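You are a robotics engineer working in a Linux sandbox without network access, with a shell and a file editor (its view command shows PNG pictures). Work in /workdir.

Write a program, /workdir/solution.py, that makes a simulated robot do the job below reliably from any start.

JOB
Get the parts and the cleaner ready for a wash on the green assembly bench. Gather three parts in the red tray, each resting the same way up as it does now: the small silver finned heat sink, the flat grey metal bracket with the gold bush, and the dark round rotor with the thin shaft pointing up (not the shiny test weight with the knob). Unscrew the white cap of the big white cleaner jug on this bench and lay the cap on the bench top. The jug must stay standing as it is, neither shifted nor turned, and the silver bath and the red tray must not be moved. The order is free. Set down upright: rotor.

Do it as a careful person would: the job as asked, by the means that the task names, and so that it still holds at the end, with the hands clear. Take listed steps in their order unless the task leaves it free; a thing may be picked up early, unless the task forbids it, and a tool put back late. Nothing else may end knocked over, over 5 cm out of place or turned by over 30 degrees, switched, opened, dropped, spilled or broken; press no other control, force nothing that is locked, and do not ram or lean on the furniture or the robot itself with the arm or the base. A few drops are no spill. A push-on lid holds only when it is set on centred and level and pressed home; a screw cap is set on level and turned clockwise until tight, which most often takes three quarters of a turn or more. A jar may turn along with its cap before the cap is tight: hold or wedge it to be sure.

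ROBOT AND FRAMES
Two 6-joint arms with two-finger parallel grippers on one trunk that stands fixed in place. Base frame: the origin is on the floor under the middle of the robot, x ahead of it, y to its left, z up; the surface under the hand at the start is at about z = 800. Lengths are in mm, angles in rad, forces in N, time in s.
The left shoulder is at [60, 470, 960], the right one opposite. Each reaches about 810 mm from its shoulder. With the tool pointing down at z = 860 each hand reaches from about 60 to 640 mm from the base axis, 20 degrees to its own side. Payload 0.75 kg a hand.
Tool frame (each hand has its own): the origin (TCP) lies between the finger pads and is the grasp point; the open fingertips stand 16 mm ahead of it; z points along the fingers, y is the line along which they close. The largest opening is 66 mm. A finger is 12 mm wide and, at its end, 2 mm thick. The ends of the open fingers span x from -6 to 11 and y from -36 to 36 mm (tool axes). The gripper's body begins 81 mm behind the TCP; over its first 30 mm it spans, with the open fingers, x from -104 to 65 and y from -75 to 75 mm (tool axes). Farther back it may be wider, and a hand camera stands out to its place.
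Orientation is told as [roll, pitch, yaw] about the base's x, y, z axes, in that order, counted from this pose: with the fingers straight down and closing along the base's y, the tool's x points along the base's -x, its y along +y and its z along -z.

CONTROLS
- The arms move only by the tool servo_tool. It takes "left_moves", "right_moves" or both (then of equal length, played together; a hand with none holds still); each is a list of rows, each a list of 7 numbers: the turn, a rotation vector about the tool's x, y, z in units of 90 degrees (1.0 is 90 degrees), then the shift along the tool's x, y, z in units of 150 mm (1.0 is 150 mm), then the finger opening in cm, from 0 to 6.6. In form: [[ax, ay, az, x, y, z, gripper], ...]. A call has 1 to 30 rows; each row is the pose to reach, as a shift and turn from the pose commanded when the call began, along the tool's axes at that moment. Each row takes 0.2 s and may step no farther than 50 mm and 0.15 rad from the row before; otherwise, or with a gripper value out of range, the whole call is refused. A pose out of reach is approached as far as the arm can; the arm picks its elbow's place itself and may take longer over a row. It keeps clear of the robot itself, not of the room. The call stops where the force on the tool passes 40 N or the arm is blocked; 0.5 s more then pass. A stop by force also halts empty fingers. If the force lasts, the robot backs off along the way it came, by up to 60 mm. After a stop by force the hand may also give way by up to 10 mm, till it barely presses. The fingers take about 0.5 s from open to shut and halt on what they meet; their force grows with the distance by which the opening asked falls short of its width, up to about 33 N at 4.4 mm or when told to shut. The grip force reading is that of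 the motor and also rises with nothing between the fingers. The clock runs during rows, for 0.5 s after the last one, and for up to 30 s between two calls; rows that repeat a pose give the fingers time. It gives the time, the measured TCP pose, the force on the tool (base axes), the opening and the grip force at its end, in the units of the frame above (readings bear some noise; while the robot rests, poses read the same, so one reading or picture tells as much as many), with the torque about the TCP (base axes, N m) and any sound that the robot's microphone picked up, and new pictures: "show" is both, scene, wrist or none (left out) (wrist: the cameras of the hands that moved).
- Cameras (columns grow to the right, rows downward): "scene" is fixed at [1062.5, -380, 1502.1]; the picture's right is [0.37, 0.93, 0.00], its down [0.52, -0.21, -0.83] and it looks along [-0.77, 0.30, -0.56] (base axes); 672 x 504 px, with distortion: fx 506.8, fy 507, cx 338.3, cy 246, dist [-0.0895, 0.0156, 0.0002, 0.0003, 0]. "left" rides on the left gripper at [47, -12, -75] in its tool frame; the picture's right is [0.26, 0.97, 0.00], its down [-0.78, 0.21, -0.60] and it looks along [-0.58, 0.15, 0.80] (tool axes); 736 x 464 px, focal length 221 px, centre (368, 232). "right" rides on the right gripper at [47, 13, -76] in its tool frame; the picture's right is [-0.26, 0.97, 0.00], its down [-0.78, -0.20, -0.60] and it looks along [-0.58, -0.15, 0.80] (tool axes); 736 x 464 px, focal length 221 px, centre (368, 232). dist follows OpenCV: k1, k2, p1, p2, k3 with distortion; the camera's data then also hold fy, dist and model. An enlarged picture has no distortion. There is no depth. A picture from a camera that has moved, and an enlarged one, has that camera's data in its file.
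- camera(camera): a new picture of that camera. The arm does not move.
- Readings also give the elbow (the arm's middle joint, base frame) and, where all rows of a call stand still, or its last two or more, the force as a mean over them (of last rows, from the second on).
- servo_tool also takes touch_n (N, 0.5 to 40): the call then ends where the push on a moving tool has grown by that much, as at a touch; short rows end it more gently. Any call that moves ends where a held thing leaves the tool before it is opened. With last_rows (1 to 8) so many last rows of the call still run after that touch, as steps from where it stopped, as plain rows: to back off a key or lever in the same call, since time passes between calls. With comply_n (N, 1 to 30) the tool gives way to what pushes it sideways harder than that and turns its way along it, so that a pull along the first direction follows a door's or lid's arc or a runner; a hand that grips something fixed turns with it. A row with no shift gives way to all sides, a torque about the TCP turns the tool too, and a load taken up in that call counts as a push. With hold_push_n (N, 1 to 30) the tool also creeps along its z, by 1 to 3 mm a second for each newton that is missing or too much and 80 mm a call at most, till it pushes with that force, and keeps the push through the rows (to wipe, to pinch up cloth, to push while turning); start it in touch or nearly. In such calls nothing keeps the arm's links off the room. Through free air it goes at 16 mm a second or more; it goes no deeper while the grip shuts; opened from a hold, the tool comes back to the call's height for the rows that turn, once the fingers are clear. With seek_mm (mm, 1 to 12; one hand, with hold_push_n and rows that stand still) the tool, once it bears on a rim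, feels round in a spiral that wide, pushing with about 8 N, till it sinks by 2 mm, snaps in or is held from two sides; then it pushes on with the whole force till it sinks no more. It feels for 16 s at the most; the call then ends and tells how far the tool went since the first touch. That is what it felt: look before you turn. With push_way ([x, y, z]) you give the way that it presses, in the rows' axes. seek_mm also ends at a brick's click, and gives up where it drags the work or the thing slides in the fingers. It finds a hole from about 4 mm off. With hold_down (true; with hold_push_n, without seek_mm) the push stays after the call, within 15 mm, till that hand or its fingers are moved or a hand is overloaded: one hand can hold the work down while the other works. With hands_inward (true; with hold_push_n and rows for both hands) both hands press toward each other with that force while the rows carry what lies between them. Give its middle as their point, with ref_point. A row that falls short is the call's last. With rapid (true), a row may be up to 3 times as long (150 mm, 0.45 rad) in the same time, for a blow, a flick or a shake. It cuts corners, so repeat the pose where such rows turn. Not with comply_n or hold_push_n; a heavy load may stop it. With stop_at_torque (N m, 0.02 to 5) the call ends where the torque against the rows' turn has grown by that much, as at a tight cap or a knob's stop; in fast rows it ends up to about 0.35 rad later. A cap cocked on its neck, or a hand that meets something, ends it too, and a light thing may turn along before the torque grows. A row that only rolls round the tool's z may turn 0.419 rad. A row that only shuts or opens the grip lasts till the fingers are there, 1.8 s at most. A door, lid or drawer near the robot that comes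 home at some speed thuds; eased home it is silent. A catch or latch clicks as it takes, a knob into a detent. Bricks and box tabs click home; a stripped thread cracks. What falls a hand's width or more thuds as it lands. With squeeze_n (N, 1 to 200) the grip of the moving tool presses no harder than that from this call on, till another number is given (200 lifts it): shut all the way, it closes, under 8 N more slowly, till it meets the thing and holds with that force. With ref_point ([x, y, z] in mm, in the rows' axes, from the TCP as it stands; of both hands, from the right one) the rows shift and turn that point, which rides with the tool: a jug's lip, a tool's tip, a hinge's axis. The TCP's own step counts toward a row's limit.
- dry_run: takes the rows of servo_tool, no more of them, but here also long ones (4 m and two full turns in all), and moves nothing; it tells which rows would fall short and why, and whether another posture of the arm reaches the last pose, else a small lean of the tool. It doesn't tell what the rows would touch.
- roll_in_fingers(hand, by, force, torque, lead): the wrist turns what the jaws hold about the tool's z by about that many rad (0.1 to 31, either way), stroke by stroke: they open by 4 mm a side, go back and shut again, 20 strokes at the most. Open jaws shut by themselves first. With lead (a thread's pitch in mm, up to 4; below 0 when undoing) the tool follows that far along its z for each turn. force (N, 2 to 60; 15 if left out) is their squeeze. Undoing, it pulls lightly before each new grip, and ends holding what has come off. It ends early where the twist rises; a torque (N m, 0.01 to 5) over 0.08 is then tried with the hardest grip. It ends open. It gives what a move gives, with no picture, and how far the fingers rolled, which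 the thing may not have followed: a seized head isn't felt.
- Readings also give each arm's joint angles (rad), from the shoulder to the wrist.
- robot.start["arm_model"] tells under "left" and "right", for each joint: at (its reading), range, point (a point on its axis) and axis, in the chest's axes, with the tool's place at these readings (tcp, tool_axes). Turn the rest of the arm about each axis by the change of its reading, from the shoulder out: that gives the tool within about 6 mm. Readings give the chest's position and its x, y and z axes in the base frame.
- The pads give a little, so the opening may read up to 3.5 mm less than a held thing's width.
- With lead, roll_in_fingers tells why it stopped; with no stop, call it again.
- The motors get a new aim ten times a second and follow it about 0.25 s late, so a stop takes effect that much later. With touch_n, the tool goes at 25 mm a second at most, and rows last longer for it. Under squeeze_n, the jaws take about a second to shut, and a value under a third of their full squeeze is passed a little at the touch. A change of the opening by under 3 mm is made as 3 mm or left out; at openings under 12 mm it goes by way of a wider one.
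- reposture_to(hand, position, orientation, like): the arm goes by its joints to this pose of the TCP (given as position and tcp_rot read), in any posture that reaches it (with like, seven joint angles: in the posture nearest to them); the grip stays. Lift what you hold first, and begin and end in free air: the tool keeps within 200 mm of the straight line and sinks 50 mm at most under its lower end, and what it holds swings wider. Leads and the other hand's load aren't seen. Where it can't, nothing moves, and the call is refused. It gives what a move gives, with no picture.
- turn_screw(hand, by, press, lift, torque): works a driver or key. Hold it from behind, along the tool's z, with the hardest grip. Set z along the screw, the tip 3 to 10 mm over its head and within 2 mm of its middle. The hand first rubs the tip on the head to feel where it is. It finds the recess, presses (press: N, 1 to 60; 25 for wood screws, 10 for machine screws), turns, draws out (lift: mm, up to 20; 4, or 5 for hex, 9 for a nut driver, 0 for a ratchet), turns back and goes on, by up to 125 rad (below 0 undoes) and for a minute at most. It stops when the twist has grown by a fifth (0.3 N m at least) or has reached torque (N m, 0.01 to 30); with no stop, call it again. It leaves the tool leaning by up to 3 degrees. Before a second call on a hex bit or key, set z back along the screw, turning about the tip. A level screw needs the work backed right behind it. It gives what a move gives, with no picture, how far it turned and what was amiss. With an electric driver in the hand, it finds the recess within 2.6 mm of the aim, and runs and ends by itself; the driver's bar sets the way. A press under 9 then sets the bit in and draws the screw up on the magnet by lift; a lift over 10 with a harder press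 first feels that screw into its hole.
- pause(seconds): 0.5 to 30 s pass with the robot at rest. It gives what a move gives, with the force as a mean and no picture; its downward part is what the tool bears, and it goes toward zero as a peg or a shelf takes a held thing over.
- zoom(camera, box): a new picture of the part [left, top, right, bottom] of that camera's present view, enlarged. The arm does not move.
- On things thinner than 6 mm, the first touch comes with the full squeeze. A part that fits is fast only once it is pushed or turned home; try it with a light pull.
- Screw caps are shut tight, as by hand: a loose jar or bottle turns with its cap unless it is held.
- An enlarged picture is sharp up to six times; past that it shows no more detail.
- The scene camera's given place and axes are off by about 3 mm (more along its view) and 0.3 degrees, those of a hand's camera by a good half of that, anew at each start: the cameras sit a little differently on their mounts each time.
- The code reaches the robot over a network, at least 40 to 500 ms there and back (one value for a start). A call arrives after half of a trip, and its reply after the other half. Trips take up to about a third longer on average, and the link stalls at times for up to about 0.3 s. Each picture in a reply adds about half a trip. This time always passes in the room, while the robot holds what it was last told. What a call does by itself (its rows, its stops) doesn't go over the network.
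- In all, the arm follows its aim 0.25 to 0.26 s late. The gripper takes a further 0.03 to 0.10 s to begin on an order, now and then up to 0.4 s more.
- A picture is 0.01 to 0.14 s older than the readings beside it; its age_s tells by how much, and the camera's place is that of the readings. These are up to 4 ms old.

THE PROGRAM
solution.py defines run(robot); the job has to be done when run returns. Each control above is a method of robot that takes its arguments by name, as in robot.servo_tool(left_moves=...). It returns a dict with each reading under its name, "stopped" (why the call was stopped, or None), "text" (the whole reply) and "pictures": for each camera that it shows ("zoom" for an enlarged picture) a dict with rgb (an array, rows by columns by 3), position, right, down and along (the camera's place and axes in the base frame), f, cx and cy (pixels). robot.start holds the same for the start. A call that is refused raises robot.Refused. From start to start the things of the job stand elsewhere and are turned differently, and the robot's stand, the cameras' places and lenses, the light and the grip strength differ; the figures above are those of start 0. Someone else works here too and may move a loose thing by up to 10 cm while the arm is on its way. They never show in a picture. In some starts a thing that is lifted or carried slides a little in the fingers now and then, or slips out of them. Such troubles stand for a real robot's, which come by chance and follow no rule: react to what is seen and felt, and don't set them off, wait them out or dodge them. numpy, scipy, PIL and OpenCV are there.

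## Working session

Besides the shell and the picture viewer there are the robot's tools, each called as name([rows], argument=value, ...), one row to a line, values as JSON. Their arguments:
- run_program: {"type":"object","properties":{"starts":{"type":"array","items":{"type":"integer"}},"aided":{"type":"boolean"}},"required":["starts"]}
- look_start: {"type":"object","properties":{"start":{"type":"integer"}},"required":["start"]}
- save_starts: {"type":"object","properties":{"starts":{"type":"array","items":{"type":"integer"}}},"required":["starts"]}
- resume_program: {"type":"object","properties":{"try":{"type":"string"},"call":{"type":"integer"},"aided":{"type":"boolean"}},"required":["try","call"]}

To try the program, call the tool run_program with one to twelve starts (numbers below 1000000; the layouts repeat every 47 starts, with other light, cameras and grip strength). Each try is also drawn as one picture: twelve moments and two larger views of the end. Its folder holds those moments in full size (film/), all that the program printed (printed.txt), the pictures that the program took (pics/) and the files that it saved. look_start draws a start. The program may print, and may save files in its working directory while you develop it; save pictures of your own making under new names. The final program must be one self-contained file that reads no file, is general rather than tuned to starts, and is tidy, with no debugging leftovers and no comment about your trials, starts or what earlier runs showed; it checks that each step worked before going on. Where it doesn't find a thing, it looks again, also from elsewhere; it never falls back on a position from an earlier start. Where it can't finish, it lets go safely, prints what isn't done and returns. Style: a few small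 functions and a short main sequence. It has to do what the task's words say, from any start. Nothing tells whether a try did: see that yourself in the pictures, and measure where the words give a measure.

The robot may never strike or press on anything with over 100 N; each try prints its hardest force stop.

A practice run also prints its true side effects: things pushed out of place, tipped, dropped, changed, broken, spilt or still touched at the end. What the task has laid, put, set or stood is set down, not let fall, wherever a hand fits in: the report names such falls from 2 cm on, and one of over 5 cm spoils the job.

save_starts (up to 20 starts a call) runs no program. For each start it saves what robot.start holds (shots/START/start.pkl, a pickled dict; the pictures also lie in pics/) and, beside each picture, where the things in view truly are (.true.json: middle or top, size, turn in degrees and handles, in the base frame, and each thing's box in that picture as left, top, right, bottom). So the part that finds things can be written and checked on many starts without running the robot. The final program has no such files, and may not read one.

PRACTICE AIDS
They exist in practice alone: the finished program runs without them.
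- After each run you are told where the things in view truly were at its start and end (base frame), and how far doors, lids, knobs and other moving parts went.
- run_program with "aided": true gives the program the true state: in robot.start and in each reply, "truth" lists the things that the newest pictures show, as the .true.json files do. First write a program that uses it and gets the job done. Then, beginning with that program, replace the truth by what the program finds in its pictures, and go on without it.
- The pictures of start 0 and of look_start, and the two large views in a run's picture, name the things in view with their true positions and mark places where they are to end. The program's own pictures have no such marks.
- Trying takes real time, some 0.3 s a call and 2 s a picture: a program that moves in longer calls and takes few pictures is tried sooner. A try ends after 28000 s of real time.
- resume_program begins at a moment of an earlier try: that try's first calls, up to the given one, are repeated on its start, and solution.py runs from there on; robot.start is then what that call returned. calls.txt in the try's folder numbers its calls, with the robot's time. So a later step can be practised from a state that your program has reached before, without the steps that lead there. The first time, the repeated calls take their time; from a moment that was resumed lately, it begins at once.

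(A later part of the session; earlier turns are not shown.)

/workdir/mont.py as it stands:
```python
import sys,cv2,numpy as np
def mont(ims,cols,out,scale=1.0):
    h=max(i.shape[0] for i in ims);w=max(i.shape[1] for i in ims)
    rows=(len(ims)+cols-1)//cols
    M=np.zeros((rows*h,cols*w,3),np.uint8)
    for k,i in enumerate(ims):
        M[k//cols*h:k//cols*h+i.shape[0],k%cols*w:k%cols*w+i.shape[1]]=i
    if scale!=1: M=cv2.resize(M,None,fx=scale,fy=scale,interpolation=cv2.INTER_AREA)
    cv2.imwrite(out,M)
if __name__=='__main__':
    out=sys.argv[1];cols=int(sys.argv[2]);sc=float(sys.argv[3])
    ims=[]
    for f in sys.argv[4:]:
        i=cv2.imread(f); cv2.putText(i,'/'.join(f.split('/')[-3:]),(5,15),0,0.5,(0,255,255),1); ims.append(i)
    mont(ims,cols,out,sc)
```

View /workdir/v/a.png

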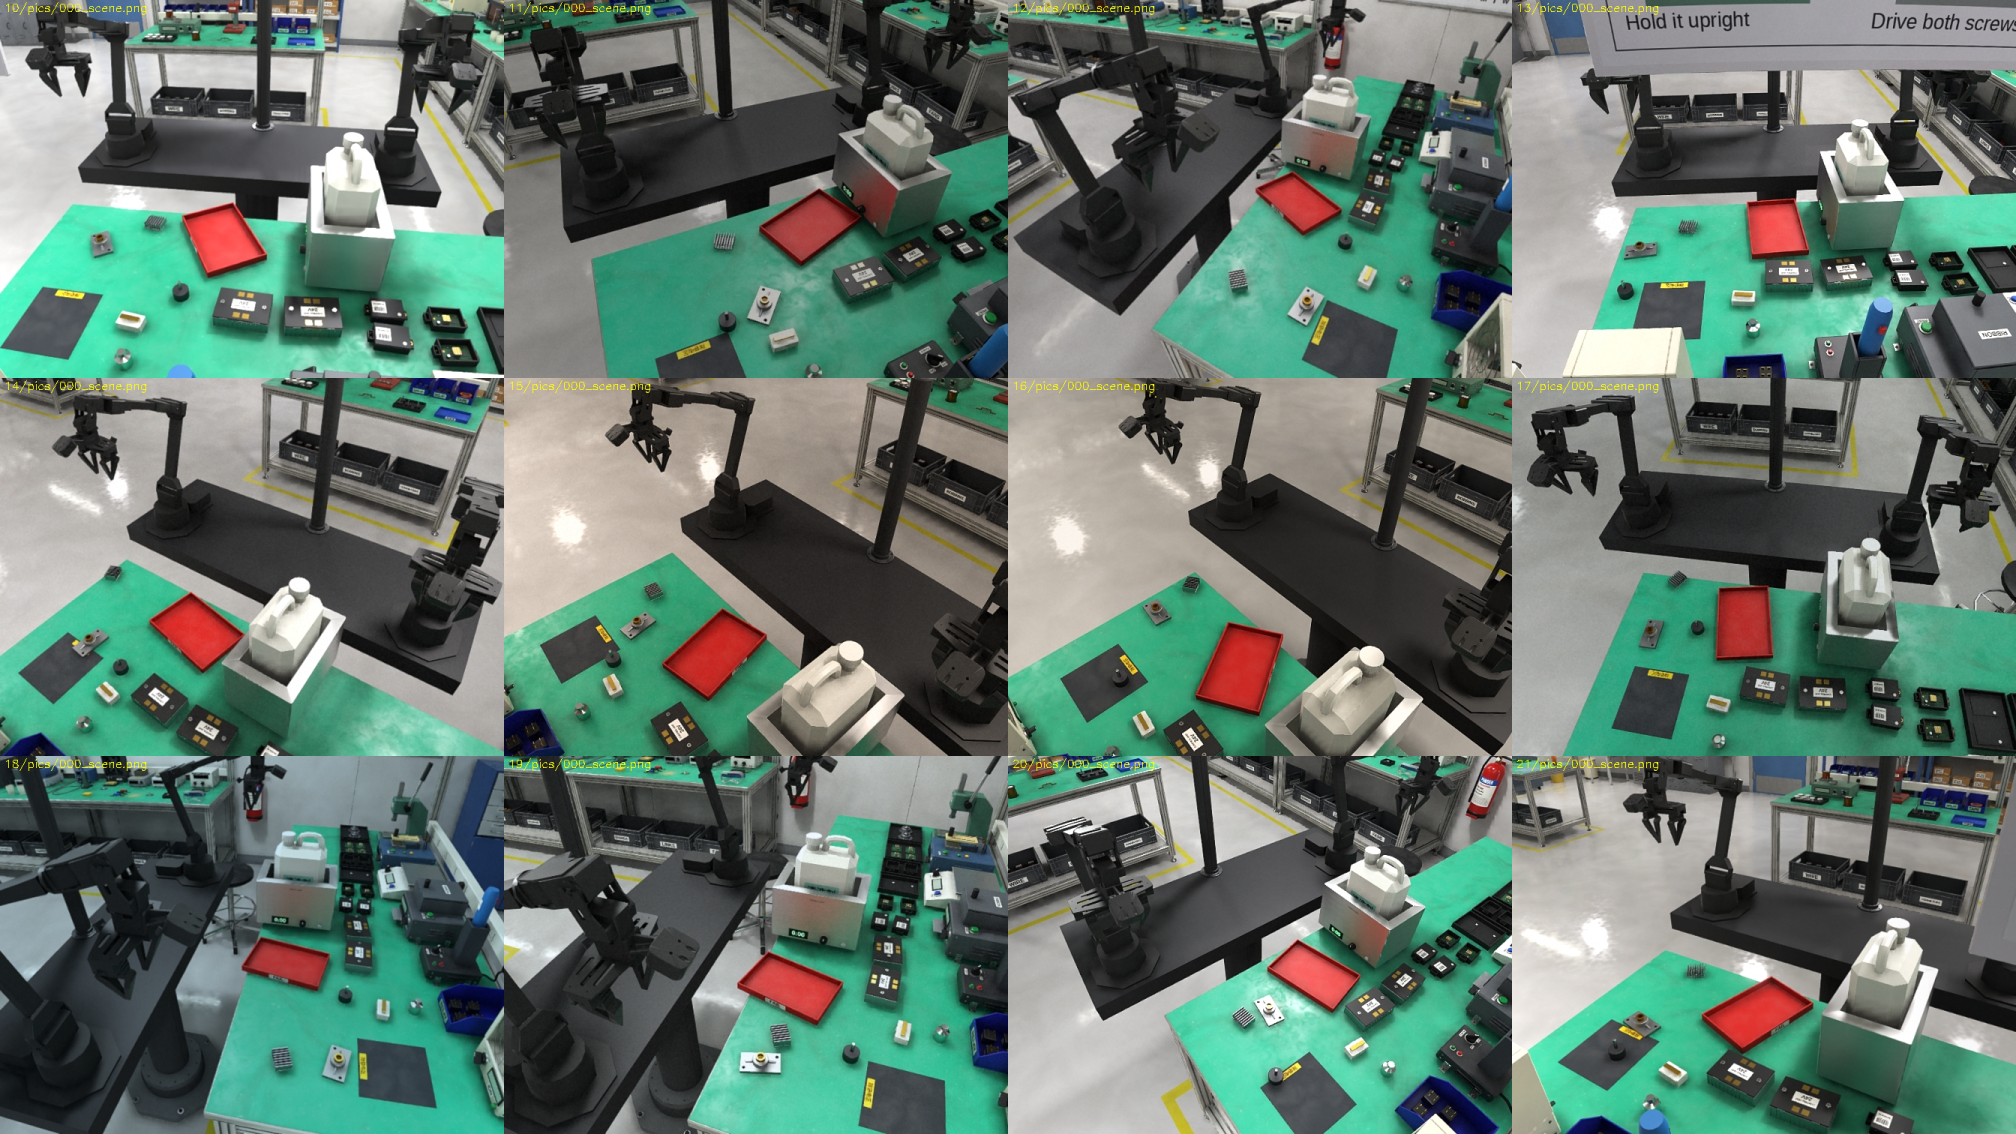

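View /workdir/v/b.png

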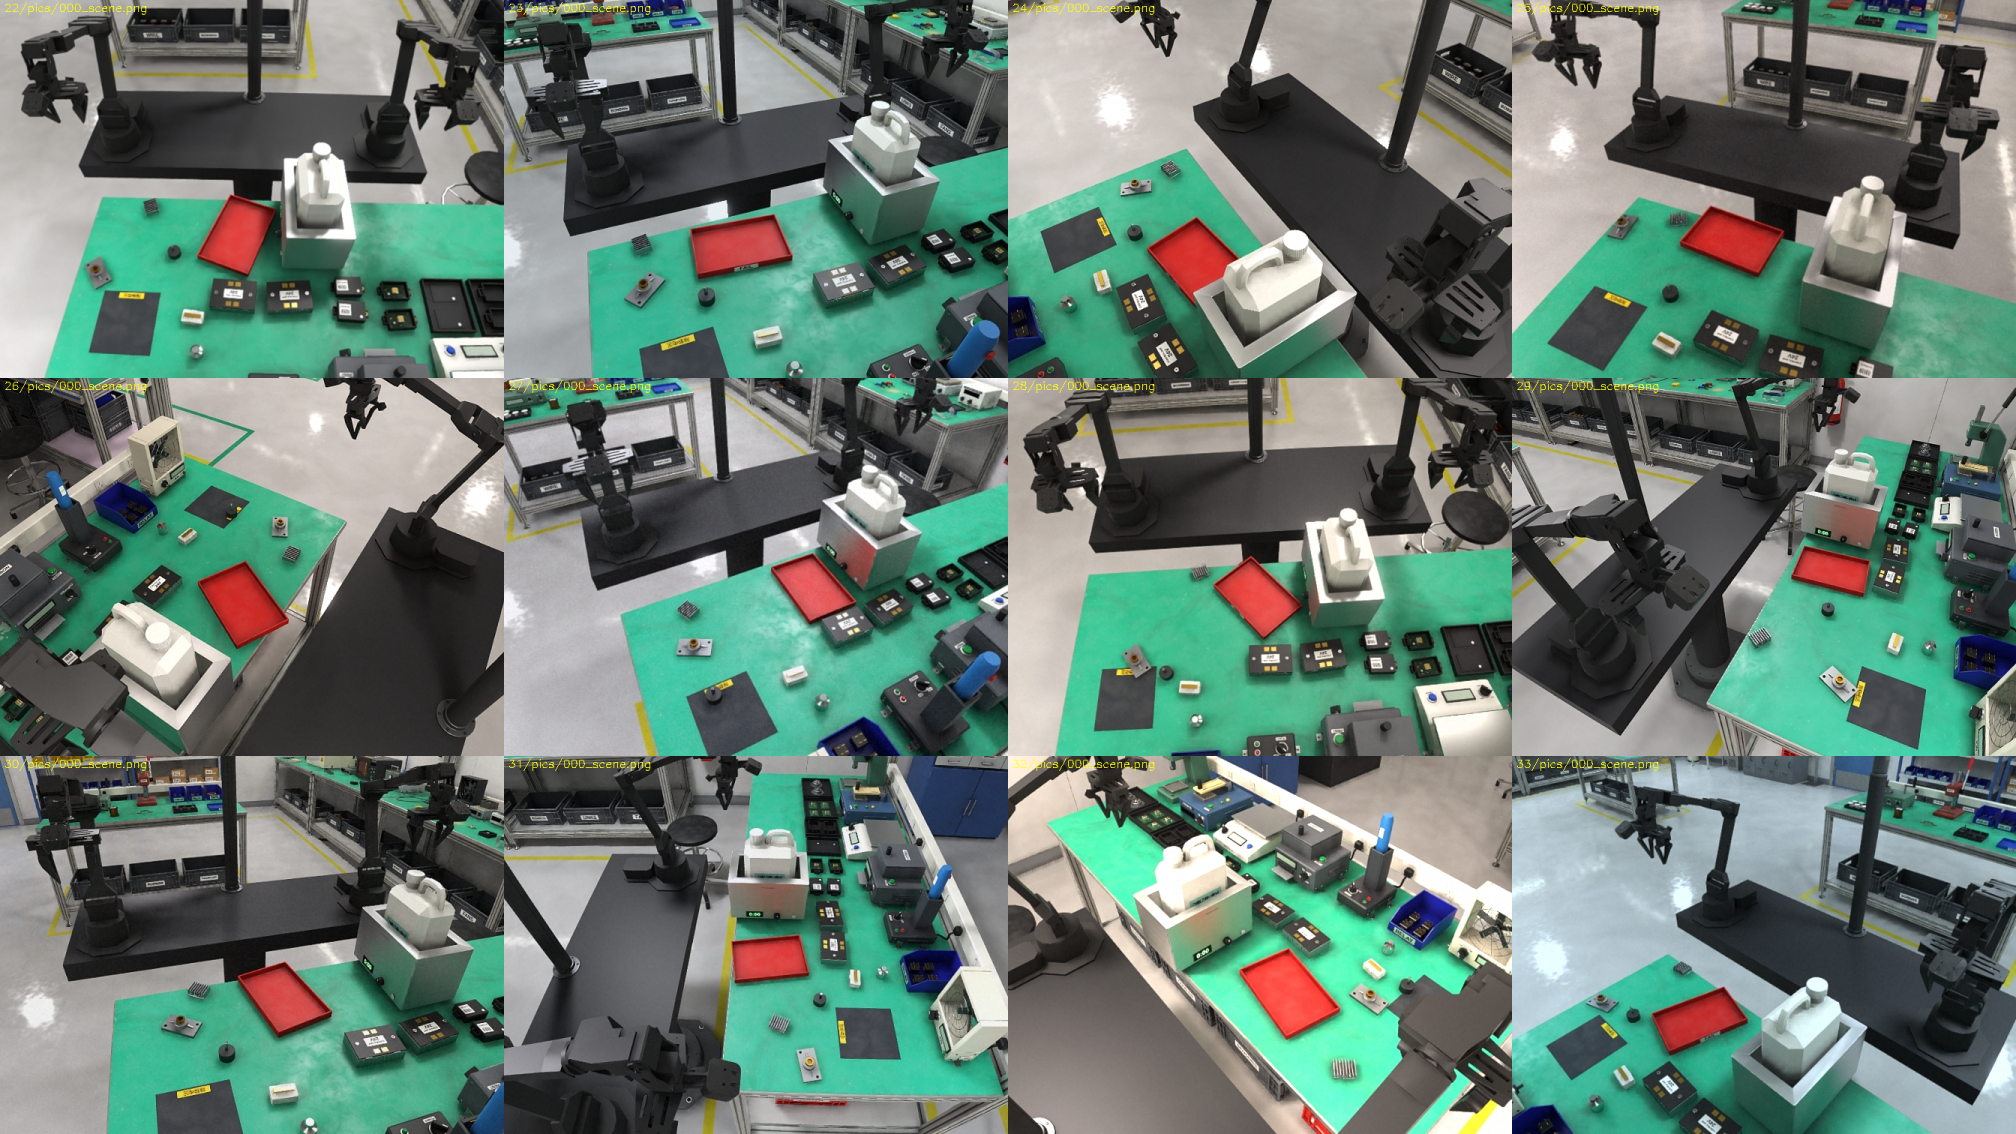

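```bash
cd /workdir; cat > solution.py <<'E'
import numpy as np, json
def run(robot):
    print(robot.start.keys())
    print(json.dumps(robot.start['truth'])[:3000])
    tr=robot.start['truth']
    things=tr['scene']['things'] if isinstance(tr,dict) and 'scene' in tr else tr
    if isinstance(things,dict): things=things['things']
    import cv2
    p=robot.start['pictures']['scene']
    for t in things:
        if t['name'] in('heat sink','bracket','magnet rotor','cleaner jug','tray','cleaner jug cap'):
            d=np.array(t['centre'])-p['position']
            z=d@p['along']; x=np.array([d@p['right'],d@p['down']])/z
            r2=x@x; x=x*(1+p['dist'][0]*r2+p['dist'][1]*r2*r2)
            u=x*p['f']+[p['cx'],p['cy']]
            h=max(max(t['size'])*0.75*p['f']/z,42)
            r=robot.zoom(camera='scene',box=[int(u[0]-h*4/3),int(u[1]-h),int(u[0]+h*4/3),int(u[1]+h)])
            z=r['pictures']['zoom']
            print(t['name'],{k:(v if k!='rgb' else v.shape) for k,v in z.items()})
    print(r['text'])
    print([k for k in r])
E
```

```text
(no output)
```

run_program(starts=[19,24], aided=true)

```text
start 19: the program ran to its end; ended at 1 s after 6 calls; force stops 0; side effects: none; picture: runs/003_start19/film.png
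truly, at the start (base frame, mm): heat sink middle [451.0, -191.0, 811.0], turned 117.0 degrees; tray middle [429.0, -20.0, 811.0], turned -14.0 degrees; bracket middle [429.0, -275.0, 811.0], turned 17.0 degrees; magnet rotor middle [619.0, -192.0, 825.0], turned -12.0 degrees; cleaner jug middle [449.0, 269.0, 997.0], turned 0.0 degrees; assembly bench top top [704.0, 450.0, 800.0], turned -90.0 degrees; cleaner jug cap middle [404.0, 270.0, 1108.0], turned 0.0 degrees; ultrasonic bath middle [445.0, 273.0, 890.0], turned 0.0 degrees; bracket bush middle [429.0, -275.0, 823.0], slid to 0.0 (shut 0.0, open 8.0)
truly, at the end (base frame, mm): heat sink middle [451.0, -191.0, 811.0], turned 117.0 degrees; tray middle [429.0, -20.0, 811.0], turned -14.0 degrees; bracket middle [429.0, -275.0, 811.0], turned 17.0 degrees; magnet rotor middle [619.0, -192.0, 825.0], turned -12.0 degrees; cleaner jug middle [449.0, 269.0, 997.0], turned 0.0 degrees; assembly bench top top [704.0, 450.0, 800.0], turned -90.0 degrees; cleaner jug cap middle [404.0, 270.0, 1108.0], turned 0.0 degrees; ultrasonic bath middle [445.0, 273.0, 890.0], turned 0.0 degrees; bracket bush middle [429.0, -275.0, 823.0], slid to 0.0 (shut 0.0, open 8.0)
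truly, parts that move: bracket bush slides from 0 (shut) to 8 (open) mm: 0 at the start, 0 to 0 on the way, 0 at the end
, 825.0], "size": [37.0, 37.0, 50.0], "yaw": -12.0, "tilt": 0, "foot_top_z": [800.0, 850.0]}, {"name": "cleaner jug", "centre": [449.0, 269.0, 997.0], "size": [170.0, 110.0, 273.0], "yaw": 0.0, "tilt": 0, "foot_top_z": [860.0, 1133.0]}, {"name": "assembly bench top", "top": [704.0, 450.0, 800.0], "size": [1760.0, 709.0], "yaw": -90.0}, {"name": "cleaner jug cap", "centre": [404.0, 270.0, 1108.0], "size": [45.0, 44.0, 22.0], "yaw": 0.0, "tilt": 0, "foot_top_z": [1097.0, 1119.0]}, {"name": "ultrasonic bath", "centre": [445.0, 273.0, 890.0], "size": [270.0, 176.0, 180.0], "yaw": 0.0, "tilt": 0, "foot_top_z": [800.0, 980.0]}, {"name": "bracket bush", "centre": [429.0, -275.0, 823.0], "moves": "slides", "axis": [0.0, 0.0, -1.0], "now": 0.0, "shut_open": [0.0, 8.0]}]
heat sink {'position': array([ 585.2, -761.2, 1558.1]), 'right': array([0.9463, 0.3232, 0.    ]), 'down': array([ 0.1993, -0.5836, -0.7872]), 'along': array([-0.2544,  0.7449, -0.6167]), 'f': 3049.0, 'cx': 146.6, 'cy': -502.1, 'age_s': 0.044, 'rgb': (506, 672, 3)}
tray {'position': array([ 585.2, -761.2, 1558.1]), 'right': array([0.9463, 0.3232, 0.    ]), 'down': array([ 0.1993, -0.5836, -0.7872]), 'along': array([-0.2544,  0.7449, -0.6167]), 'f': 1453.2, 'cx': 207.7, 'cy': 79.7, 'age_s': 0.042, 'rgb': (506, 672, 3)}
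bracket {'position': array([ 585.2, -761.2, 1558.1]), 'right': array([0.9463, 0.3232, 0.    ]), 'down': array([ 0.1993, -0.5836, -0.7872]), 'along': array([-0.2544,  0.7449, -0.6167]), 'f': 3024.2, 'cx': 308.0, 'cy': -704.4, 'age_s': 0.095, 'rgb': (506, 672, 3)}
magnet rotor {'position': array([ 585.2, -761.2, 1558.1]), 'right': array([0.9463, 0.3232, 0.    ]), 'down': array([ 0.1993, -0.5836, -0.7872]), 'along': array([-0.2544,  0.7449, -0.6167]), 'f': 2979.0, 'cx': -406.8, 'cy': -613.1, 'age_s': 0.082, 'rgb': (506, 672, 3)}
cleaner jug {'position': array([ 585.2, -761.2, 1558.1]), 'right': array([0.9463, 0.3232, 0.    ]), 'down': array([ 0.1993, -0.5836, -0.7872]), 'along': array([-0.2544,  0.7449, -0.6167]), 'f': 1379.9, 'cx': 87.1, 'cy': 482.7, 'age_s': 0.069, 'rgb': (506, 672, 3)}
cleaner jug cap {'position': array([ 585.2, -761.2, 1558.1]), 'right': array([0.9463, 0.3232, 0.    ]), 'down': array([ 0.1993, -0.5836, -0.7872]), 'along': array([-0.2544,  0.7449, -0.6167]), 'f': 3021.2, 'cx': -112.4, 'cy': 1044.4, 'age_s': 0.057, 'rgb': (506, 672, 3)}
5.84 times; it has an f, cx and cy of its own
['stopped', 'text', '5.84 times; it has an f, cx and cy of its own', 'truth', 'pictures']

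start 24: the program crashed; ended at 2 s after 5 calls; force stops 0; side effects: none; picture: runs/003_start24/film.png
truly, at the start (base frame, mm): heat sink middle [370.0, -369.0, 811.0], turned -82.0 degrees; tray middle [450.0, -15.0, 811.0], turned 99.0 degrees; bracket middle [489.0, -359.0, 811.0], turned -22.0 degrees; magnet rotor middle [555.0, -191.0, 825.0], turned 155.0 degrees; cleaner jug middle [399.0, 238.0, 997.0], turned 0.0 degrees; assembly bench top top [654.0, 450.0, 800.0], turned -90.0 degrees; cleaner jug cap middle [354.0, 238.0, 1108.0], turned 0.0 degrees; ultrasonic bath middle [395.0, 242.0, 890.0], turned 0.0 degrees; bracket bush middle [489.0, -359.0, 823.0], slid to 0.0 (shut 0.0, open 8.0)
truly, at the end (base frame, mm): heat sink middle [370.0, -369.0, 811.0], turned -82.0 degrees; tray middle [450.0, -15.0, 811.0], turned 99.0 degrees; bracket middle [489.0, -359.0, 811.0], turned -22.0 degrees; magnet rotor middle [555.0, -191.0, 825.0], turned 155.0 degrees; cleaner jug middle [399.0, 238.0, 997.0], turned 0.0 degrees; assembly bench top top [654.0, 450.0, 800.0], turned -90.0 degrees; cleaner jug cap middle [354.0, 238.0, 1108.0], turned 0.0 degrees; ultrasonic bath middle [395.0, 242.0, 890.0], turned 0.0 degrees; bracket bush middle [489.0, -359.0, 823.0], slid to 0.0 (shut 0.0, open 8.0)
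truly, parts that move: bracket bush slides from 0 (shut) to 8 (open) mm: 0 at the start, 0 to 0 on the way, 0 at the end
magnet rotor", "centre": [555.0, -191.0, 825.0], "size": [37.0, 37.0, 50.0], "yaw": 155.0, "tilt": 0, "foot_top_z": [800.0, 850.0]}, {"name": "cleaner jug", "centre": [399.0, 238.0, 997.0], "size": [170.0, 110.0, 273.0], "yaw": 0.0, "tilt": 0, "foot_top_z": [860.0, 1133.0]}, {"name": "assembly bench top", "top": [654.0, 450.0, 800.0], "size": [1760.0, 709.0], "yaw": -90.0}, {"name": "cleaner jug cap", "centre": [354.0, 238.0, 1108.0], "size": [45.0, 44.0, 22.0], "yaw": 0.0, "tilt": 0, "foot_top_z": [1097.0, 1119.0]}, {"name": "ultrasonic bath", "centre": [395.0, 242.0, 890.0], "size": [270.0, 176.0, 180.0], "yaw": 0.0, "tilt": 0, "foot_top_z": [800.0, 980.0]}, {"name": "bracket bush", "centre": [489.0, -359.0, 823.0], "moves": "slides", "axis": [0.0, 0.0, -1.0], "now": 0.0, "shut_open": [0.0, 8.0]}]
heat sink {'position': array([ 636.8,  578.3, 1709.7]), 'right': array([-0.8427,  0.5385,  0.    ]), 'down': array([ 0.3851,  0.6027, -0.6989]), 'along': array([-0.3763, -0.589 , -0.7152]), 'f': 3327.7, 'cx': 1070.1, 'cy': 372.1, 'age_s': 0.036, 'rgb': (506, 672, 3)}
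tray {'position': array([ 636.8,  578.3, 1709.7]), 'right': array([-0.8427,  0.5385,  0.    ]), 'down': array([ 0.3851,  0.6027, -0.6989]), 'along': array([-0.3763, -0.589 , -0.7152]), 'f': 1451.3, 'cx': 563.3, 'cy': -22.8, 'age_s': 0.052, 'rgb': (506, 672, 3)}
bracket {'position': array([ 636.8,  578.3, 1709.7]), 'right': array([-0.8427,  0.5385,  0.    ]), 'down': array([ 0.3851,  0.6027, -0.6989]), 'along': array([-0.3763, -0.589 , -0.7152]), 'f': 3287.6, 'cx': 1341.3, 'cy': 240.8, 'age_s': 0.045, 'rgb': (506, 672, 3)}
magnet rotor {'position': array([ 636.8,  578.3, 1709.7]), 'right': array([-0.8427,  0.5385,  0.    ]), 'down': array([ 0.3851,  0.6027, -0.6989]), 'along': array([-0.3763, -0.589 , -0.7152]), 'f': 3272.8, 'cx': 1356.5, 'cy': -107.2, 'age_s': 0.034, 'rgb': (506, 672, 3)}
Traceback (most recent call last):
  File "solution.py", line 17, in run
    r=robot.zoom(camera='scene',box=[int(u[0]-h*4/3),int(u[1]-h),int(u[0]+h*4/3),int(u[1]+h)])
Refused: 531 is not a number from 0 to 504
```

```bash
cd /workdir; ls -R runs/003_start19; python3 mont.py v/a.png 3 1 runs/003_start19/pics/*zoom.png runs/003_start24/pics/00{1,3,4}*zoom.png
```

```text
runs/003_start19:
calls.txt
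film
film.png
pics
printed.txt
solution.py

runs/003_start19/film:
00_0s.png
01_0s.png
02_0s.png
03_0s.png
04_0s.png
05_0s.png
06_1s.png
07_1s.png
08_1s.png
09_1s.png
10_1s.png
11_1s.png

runs/003_start19/pics:
000_left.json
000_left.png
000_right.json
000_right.png
000_scene.json
000_scene.png
001_zoom.json
001_zoom.png
002_zoom.json
002_zoom.png
003_zoom.json
003_zoom.png
004_zoom.json
004_zoom.png
005_zoom.json
005_zoom.png
006_zoom.json
006_zoom.png
```

View /workdir/v/a.png

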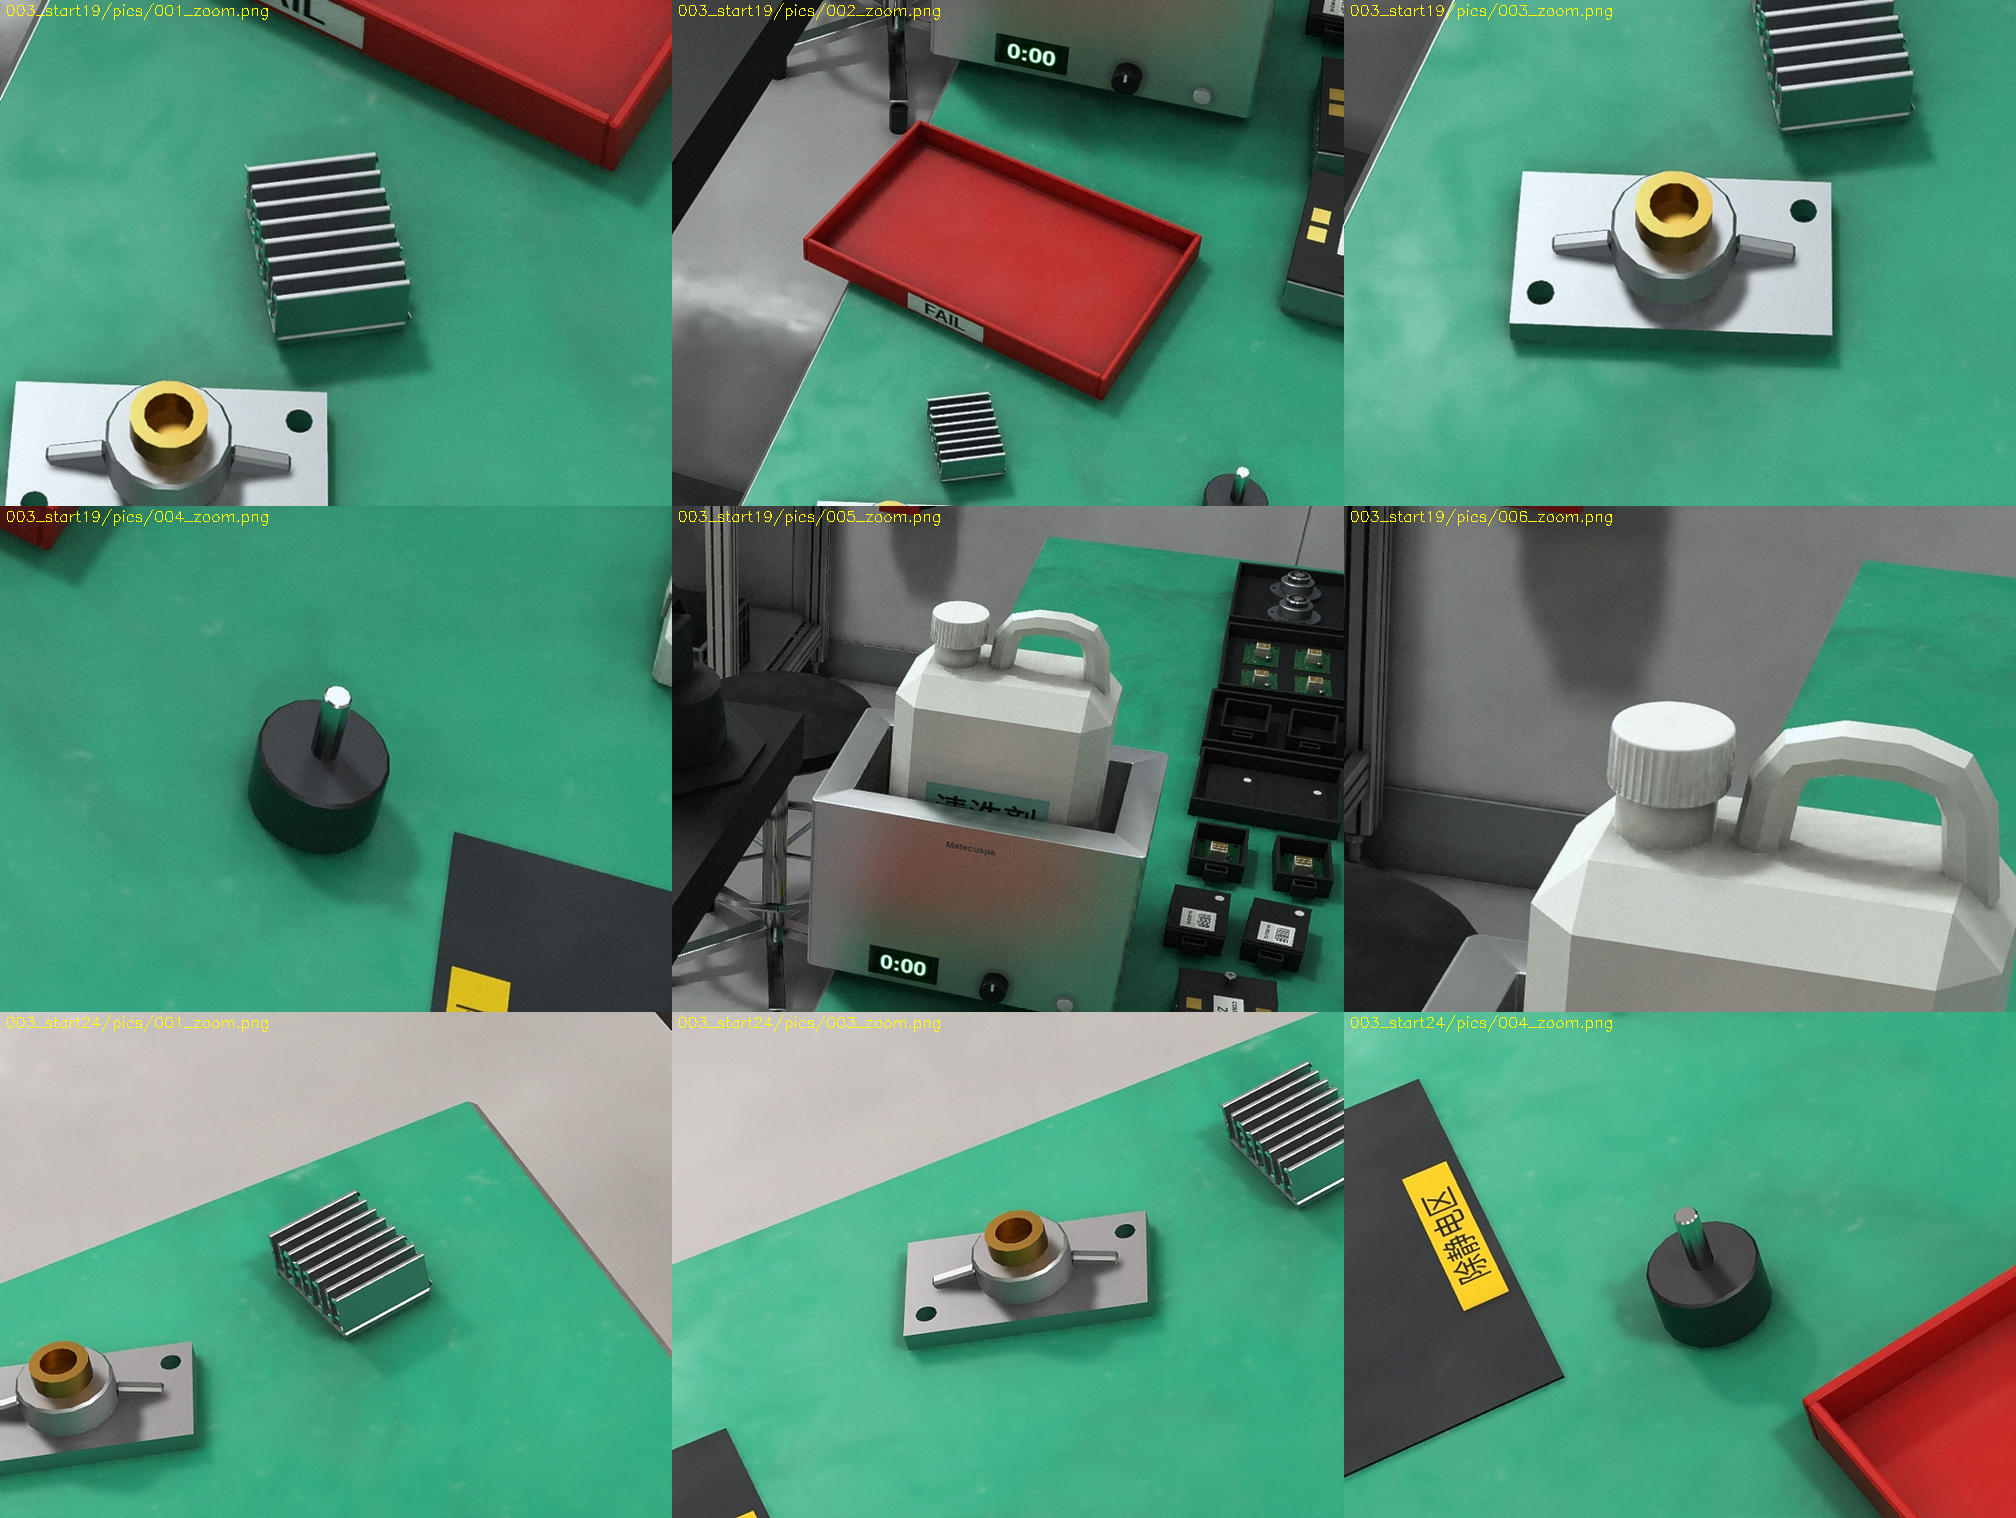

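```bash
cd /workdir; cat > lib0.py <<'E'
import numpy as np, json, pickle, cv2
from scipy.spatial.transform import Rotation as Rot
R0=np.diag([-1.,1,-1])
def rpy(a): return Rot.from_euler('xyz',a).as_matrix()@R0
def tool(yaw=0,lean=0): return Rot.from_euler('ZY',[yaw,-lean]).as_matrix()@R0
class Arm:
    def __init__(s,robot,side):
        s.robot,s.side=robot,side; s.gap=6.6; s.take(robot.start); s.cp,s.cR=s.p.copy(),s.R.copy()
    def take(s,r):
        s.r=r; s.p=np.array(r[s.side+'_position']); s.R=rpy(r[s.side+'_tcp_rot']); s.q=np.array(r[s.side+'_joint angles'])
        s.F=np.array(r[s.side+'_force']); s.T=np.array(r[s.side+'_wrist_torque']); s.g=r[s.side+'_finger_gap']
    def go(s,p,R,gap=None,step=30,hold=1,**kw):
        if gap is not None: s.gap=gap
        d=s.cR.T@(np.array(p)-s.cp); w=Rot.from_matrix(s.cR.T@R).as_rotvec()
        n=int(max(1,np.ceil(np.linalg.norm(d)/step),np.ceil(np.linalg.norm(w)/0.14)))
        rows=[[*(w*k/n/(np.pi/2)),*(d*k/n/150),s.gap] for k in range(1,n+1)]
        rows+=[rows[-1]]*hold
        r=s.robot.servo_tool(**{s.side+'_moves':rows},**kw); s.take(r); s.cp,s.cR=np.array(p,float),R
        s.log(); return r
    def log(s):
        print(s.side,'t',s.r['time_s'],'cmd',s.cp.round(1),'err',(s.p-s.cp).round(1),np.degrees(Rot.from_matrix(s.R@s.cR.T).as_rotvec()).round(1),'F',s.F,'T',s.T,'g',s.g,s.r[s.side+'_grasp_force'],'q',s.q,s.r['stopped'])
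def truth(r): return {t['name']:t for t in r['truth']}
E
cat lib0.py > solution.py; cat >> solution.py <<'E'
def run(robot):
    T=truth(robot.start)
    R=Arm(robot,'right'); L=Arm(robot,'left')
    for n in ['heat sink','bracket','magnet rotor','tray']:
        c=np.array(T[n]['centre']); az=np.arctan2(c[1]+470,c[0]-60); rr=np.hypot(c[1]+470,c[0]-60)
        lean=0 if rr<540 else 0.5
        for h in (1000,900):
            r=R.go([c[0],c[1],h],tool(az,lean),show='wrist')
    print(r['text']); print(json.dumps(r['truth'])[:600])
    R.go([400,-350,1100],tool(0,0))
    c=np.array(T['cleaner jug cap']['centre'])
    L.go([300,470,1240],tool(0,0))
    L.go(c+[0,0,130],tool(0,0),show='both')
    L.go(c+[0,0,70],tool(0,0),show='both')
E
```

```text
(no output)
```

run_program(starts=[19,3], aided=true)

```text
start 19: the program ran to its end; ended at 24 s after 12 calls; force stops 0; side effects: none; picture: runs/004_start19/film.png
truly, at the start (base frame, mm): heat sink middle [451.0, -191.0, 811.0], turned 117.0 degrees; tray middle [429.0, -20.0, 811.0], turned -14.0 degrees; bracket middle [429.0, -275.0, 811.0], turned 17.0 degrees; magnet rotor middle [619.0, -192.0, 825.0], turned -12.0 degrees; cleaner jug middle [449.0, 269.0, 997.0], turned 0.0 degrees; assembly bench top top [704.0, 450.0, 800.0], turned -90.0 degrees; cleaner jug cap middle [404.0, 270.0, 1108.0], turned 0.0 degrees; ultrasonic bath middle [445.0, 273.0, 890.0], turned 0.0 degrees; bracket bush middle [429.0, -275.0, 823.0], slid to 0.0 (shut 0.0, open 8.0)
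truly, at the end (base frame, mm): heat sink middle [451.0, -191.0, 811.0], turned 117.0 degrees; tray middle [429.0, -20.0, 811.0], turned -14.0 degrees; bracket middle [429.0, -275.0, 811.0], turned 17.0 degrees; magnet rotor middle [619.0, -192.0, 825.0], turned -12.0 degrees; cleaner jug middle [449.0, 269.0, 997.0], turned 0.0 degrees; assembly bench top top [704.0, 450.0, 800.0], turned -90.0 degrees; cleaner jug cap middle [404.0, 270.0, 1108.0], turned 0.0 degrees; bracket bush middle [429.0, -275.0, 823.0], slid to 0.0 (shut 0.0, open 8.0); ultrasonic bath middle [445.0, 273.0, 890.0], turned 0.0 degrees; ultrasonic bath timer knob middle [479.0, 176.0, 832.0], turned to 0.0 degrees (shut 0.0, open 270.0); ultrasonic bath power button middle [539.0, 182.0, 826.0], slid to -0.0 (shut 0.0, open 2.0)
truly, parts that move: bracket bush slides from 0 (shut) to 8 (open) mm: 0 at the start, 0 to 0 on the way, 0 at the end; connector pin row slides from 0 (shut) to 6 (open) mm: 0 at the start, 0 to 0 on the way, 0 at the end; control unit lid turns from 0 (shut) to 110 (open) degrees: -0 at the start, -0 to -0 on the way, -0 at the end; ultrasonic bath timer knob turns from 0 (shut) to 270 (open) degrees: 0 at the start, 0 to 0 on the way, 0 at the end; ultrasonic bath power button slides from 0 (shut) to 2 (open) mm: -0 at the start, -0 to -0 on the way, -0 at the end; control unit screw slides from 0 (shut) to 6 (open) mm: 6 at the start, 6 to 6 on the way, 6 at the end; ioniser power switch turns from 0 (shut) to 90 (open) degrees: 0 at the start, 0 to 0 on the way, 0 at the end; control unit lid turns from 0 (shut) to 110 (open) degrees: -0 at the start, -0 to -0 on the way, -0 at the end
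 cmd [ 429.  -20. 1000.] err [  1.5  -1.7 -29.1] [-2.7  1.4 -0.1] F [ -1.   -2.6 -10.7] T [ 0.28 -0.3   0.02] g 66.1 0.0 q [ 0.883  0.508  0.     1.203 -0.012  0.983  0.003] None
right t 16.8 cmd [429. -20. 900.] err [ 0.6 -1.4  3.8] [-0.3 -0.4 -0. ] F [4.  3.5 6.7] T [-0.3   0.38 -0.02] g 66.1 0.1 q [ 0.885  0.539  0.     1.398 -0.012  0.705  0.005] None
time_s: 16.8
left_position: [300.0, 469.4, 1158.0]
left_tcp_rot: [0.004, 0.01, -0.002]
left_force: [-0.2, 0.4, -1.4]
left_wrist_torque: [-0.02, -0.1, -0.05]
left_finger_gap: 66.1
left_grasp_force: 0.0
left_joint angles: [0.005, -0.335, 0.0, 1.585, -0.003, 1.902, 0.002]
left_elbow: [17.0, 470.0, 1263.0]
right_position: [429.6, -21.4, 903.8]
right_tcp_rot: [-0.01, -0.501, 0.888]
right_force: [4.0, 3.5, 6.7]
right_wrist_torque: [-0.3, 0.38, -0.02]
right_finger_gap: 66.1
right_grasp_force: 0.1
right_joint angles: [0.885, 0.539, 0.0, 1.398, -0.012, 0.705, 0.005]
right_elbow: [190.0, -310.9, 1187.0]
right joints allow a turn about the tool's z of: [2.967, -2.967]
chest position: [-0.1, -0.0, 960.0]
chest axes: [[1.0, 0.0, 0.0], [0.0, 1.0, 0.0], [0.0, 0.0, 1.0]]
[{"name": "heat sink", "centre": [451.0, -191.0, 811.0], "size": [50.0, 40.0, 22.0], "yaw": 117.0, "tilt": 0, "foot_top_z": [800.0, 822.0]}, {"name": "tray", "centre": [429.0, -20.0, 811.0], "size": [240.0, 160.0, 22.0], "yaw": -14.0, "tilt": 0, "foot_top_z": [800.0, 822.0]}, {"name": "bracket", "centre": [429.0, -275.0, 811.0], "size": [90.0, 50.0, 22.0], "yaw": 17.0, "tilt": 0, "foot_top_z": [800.0, 822.0]}, {"name": "magnet rotor", "centre": [619.0, -192.0, 825.0], "size": [37.0, 37.0, 50.0], "yaw": -12.0, "tilt": 0, "foot_top_z": [800.0, 850.0]}, {"name": "cleaner jug", "centre": [449.0, 2
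right t 20.2 cmd [ 400. -350. 1100.] err [  3.9   3.6 -13.8] [-0.8  1.9  0.4] F [-0.4  1.7 -9.5] T [ 0.17 -0.38 -0.01] g 66.1 0.2 q [ 0.347  0.049  0.     1.424 -0.002  1.705  0.339] None
left t 21.5 cmd [ 300.  470. 1240.] err [-1.4 -0.2 -1.6] [0.1 0.  0. ] F [-11.5   1.3 -17.6] T [ 0.03 -0.37  0.04] g 66.1 0.0 q [ 3.000e-03 -2.180e-01  0.000e+00  1.176e+00 -2.000e-03  2.183e+00
  2.000e-03] None
left t 23.1 cmd [ 404.  270. 1238.] err [-56.6 108.8  -0.9] [-0.1 -0.5 -0.1] F [-12.9   5.2 -19.4] T [-0.28 -0.75 -0.05] g 66.1 0.0 q [ 0.307 -0.009  0.     0.951  0.     2.19   0.305] None
left t 24.4 cmd [ 404.  270. 1178.] err [-49.4 105.1  -7.9] [ 0.6  0.8 -0.2] F [15.1 -4.6 13.1] T [0.12 0.33 0.02] g 66.1 0.0 q [ 0.314 -0.091  0.     1.302 -0.007  1.948  0.309] None

start 3: the program ran to its end; ended at 27 s after 12 calls; force stops 0; side effects: none; picture: runs/004_start3/film.png
truly, at the start (base frame, mm): heat sink middle [401.0, -349.0, 811.0], turned -156.0 degrees; tray middle [478.0, 27.0, 811.0], turned 180.0 degrees; bracket middle [559.0, -241.0, 811.0], turned -22.0 degrees; magnet rotor middle [615.0, -116.0, 825.0], turned 161.0 degrees; cleaner jug middle [449.0, 261.0, 997.0], turned 0.0 degrees; assembly bench top top [704.0, 450.0, 800.0], turned -90.0 degrees; cleaner jug cap middle [404.0, 261.0, 1108.0], turned 0.0 degrees; ultrasonic bath middle [445.0, 265.0, 890.0], turned 0.0 degrees
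truly, at the end (base frame, mm): heat sink middle [401.0, -349.0, 811.0], turned -156.0 degrees; tray middle [478.0, 27.0, 811.0], turned 180.0 degrees; bracket middle [559.0, -241.0, 811.0], turned -22.0 degrees; magnet rotor middle [615.0, -116.0, 825.0], turned 161.0 degrees; cleaner jug middle [449.0, 261.0, 997.0], turned 0.0 degrees; assembly bench top top [704.0, 450.0, 800.0], turned -90.0 degrees; cleaner jug cap middle [404.0, 261.0, 1108.0], turned 0.0 degrees; ultrasonic bath middle [445.0, 265.0, 890.0], turned 0.0 degrees; bracket bush middle [559.0, -241.0, 823.0], slid to 0.0 (shut 0.0, open 8.0); ultrasonic bath timer knob middle [479.0, 168.0, 832.0], turned to 0.0 degrees (shut 0.0, open 270.0); ultrasonic bath power button middle [539.0, 174.0, 826.0], slid to -0.0 (shut 0.0, open 2.0)
truly, parts that move: bracket bush slides from 0 (shut) to 8 (open) mm: 0 at the start, 0 to 0 on the way, 0 at the end; connector pin row slides from 0 (shut) to 6 (open) mm: 0 at the start, 0 to 0 on the way, 0 at the end; control unit screw slides from 0 (shut) to 6 (open) mm: 6 at the start, 0 to 6 on the way, 0 at the end; control unit lid turns from 0 (shut) to 110 (open) degrees: -0 at the start, -0 to -0 on the way, -0 at the end; ioniser power switch turns from 0 (shut) to 90 (open) degrees: 0 at the start, 0 to 0 on the way, 0 at the end; ultrasonic bath power button slides from 0 (shut) to 2 (open) mm: -0 at the start, -0 to -0 on the way, -0 at the end; ultrasonic bath timer knob turns from 0 (shut) to 270 (open) degrees: 0 at the start, 0 to 0 on the way, 0 at the end; control unit lid turns from 0 (shut) to 110 (open) degrees: -0 at the start, -0 to -0 on the way, -0 at the end
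 t 15.9 cmd [ 478.   27. 1000.] err [ 2.4 -2.1 -4.4] [-0.8  0.2 -0.2] F [-20.7 -25.7  -9.2] T [ 0.2  -0.28 -0.02] g 66.0 0.1 q [ 0.867  0.824  0.     0.572 -0.007  1.258 -0.002] None
right t 17.8 cmd [478.  27. 900.] err [ 1.4 -2.5 -8.8] [-1.1  0.5 -0.1] F [8.9 9.5 3.7] T [-0.34  0.2   0.03] g 66.0 0.1 q [ 0.869  0.824  0.     0.92  -0.007  0.918  0.   ] None
time_s: 17.8
left_position: [300.3, 470.0, 1157.5]
left_tcp_rot: [0.0, 0.011, -0.003]
left_force: [-1.2, -0.7, 1.1]
left_wrist_torque: [-0.05, -0.01, 0.01]
left_finger_gap: 66.0
left_grasp_force: 0.1
left_joint angles: [0.0, -0.335, 0.0, 1.587, 0.0, 1.901, -0.003]
left_elbow: [18.0, 470.0, 1263.2]
right_position: [479.4, 24.5, 891.2]
right_tcp_rot: [-0.007, -0.48, 0.873]
right_force: [8.9, 9.5, 3.7]
right_wrist_torque: [-0.34, 0.2, 0.03]
right_finger_gap: 66.0
right_grasp_force: 0.1
right_joint angles: [0.869, 0.824, 0.0, 0.92, -0.007, 0.918, 0.0]
right_elbow: [228.0, -271.0, 1120.0]
right joints allow a turn about the tool's z of: [2.967, -2.967]
chest position: [-0.1, -0.0, 959.9]
chest axes: [[1.0, 0.0, 0.0], [0.0, 1.0, 0.0], [0.0, 0.0, 1.0]]
[{"name": "heat sink", "centre": [401.0, -349.0, 811.0], "size": [50.0, 40.0, 22.0], "yaw": -156.0, "tilt": 0, "foot_top_z": [800.0, 822.0]}, {"name": "tray", "centre": [478.0, 27.0, 811.0], "size": [240.0, 160.0, 22.0], "yaw": 180.0, "tilt": 0, "foot_top_z": [800.0, 822.0]}, {"name": "bracket", "centre": [559.0, -241.0, 811.0], "size": [90.0, 50.0, 22.0], "yaw": -22.0, "tilt": 0, "foot_top_z": [800.0, 822.0]}, {"name": "magnet rotor", "centre": [615.0, -116.0, 825.0], "size": [37.0, 37.0, 50.0], "yaw": 161.0, "tilt": 0, "foot_top_z": [800.0, 850.0]}, {"name": "cleaner jug", "centre": [449.0, 
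right t 21.9 cmd [ 400. -350. 1100.] err [  2.4   1.8 -13. ] [-0.8  1.8  0.3] F [ 0.4  1.2 -8.9] T [ 0.08 -0.36 -0.05] g 66.0 0.0 q [ 0.342  0.04   0.     1.433 -0.002  1.702  0.337] None
left t 23.5 cmd [ 300.  470. 1240.] err [-3.5  0.1  0.5] [-0.1 -0.1 -0.2] F [-10.6   0.2 -18. ] T [ 0.12 -0.35  0.1 ] g 66.0 0.0 q [-2.000e-03 -2.220e-01  0.000e+00  1.173e+00  2.000e-03  2.190e+00
 -5.000e-03] None
left t 25.3 cmd [ 404.  261. 1238.] err [-55.3 106.   -2.9] [ 0.2 -0.1 -0.2] F [-12.3   5.7 -19.9] T [-0.18 -0.18 -0.11] g 66.0 0.0 q [ 0.346  0.012  0.     0.932 -0.003  2.197  0.339] None
left t 26.9 cmd [ 404.  261. 1178.] err [-48.7 103.5  -7.6] [ 0.5  0.8 -0.2] F [15.4 -5.5 14. ] T [ 0.08  0.36 -0.06] g 66.0 0.1 q [ 0.346 -0.075  0.     1.285 -0.003  1.951  0.339] None
```

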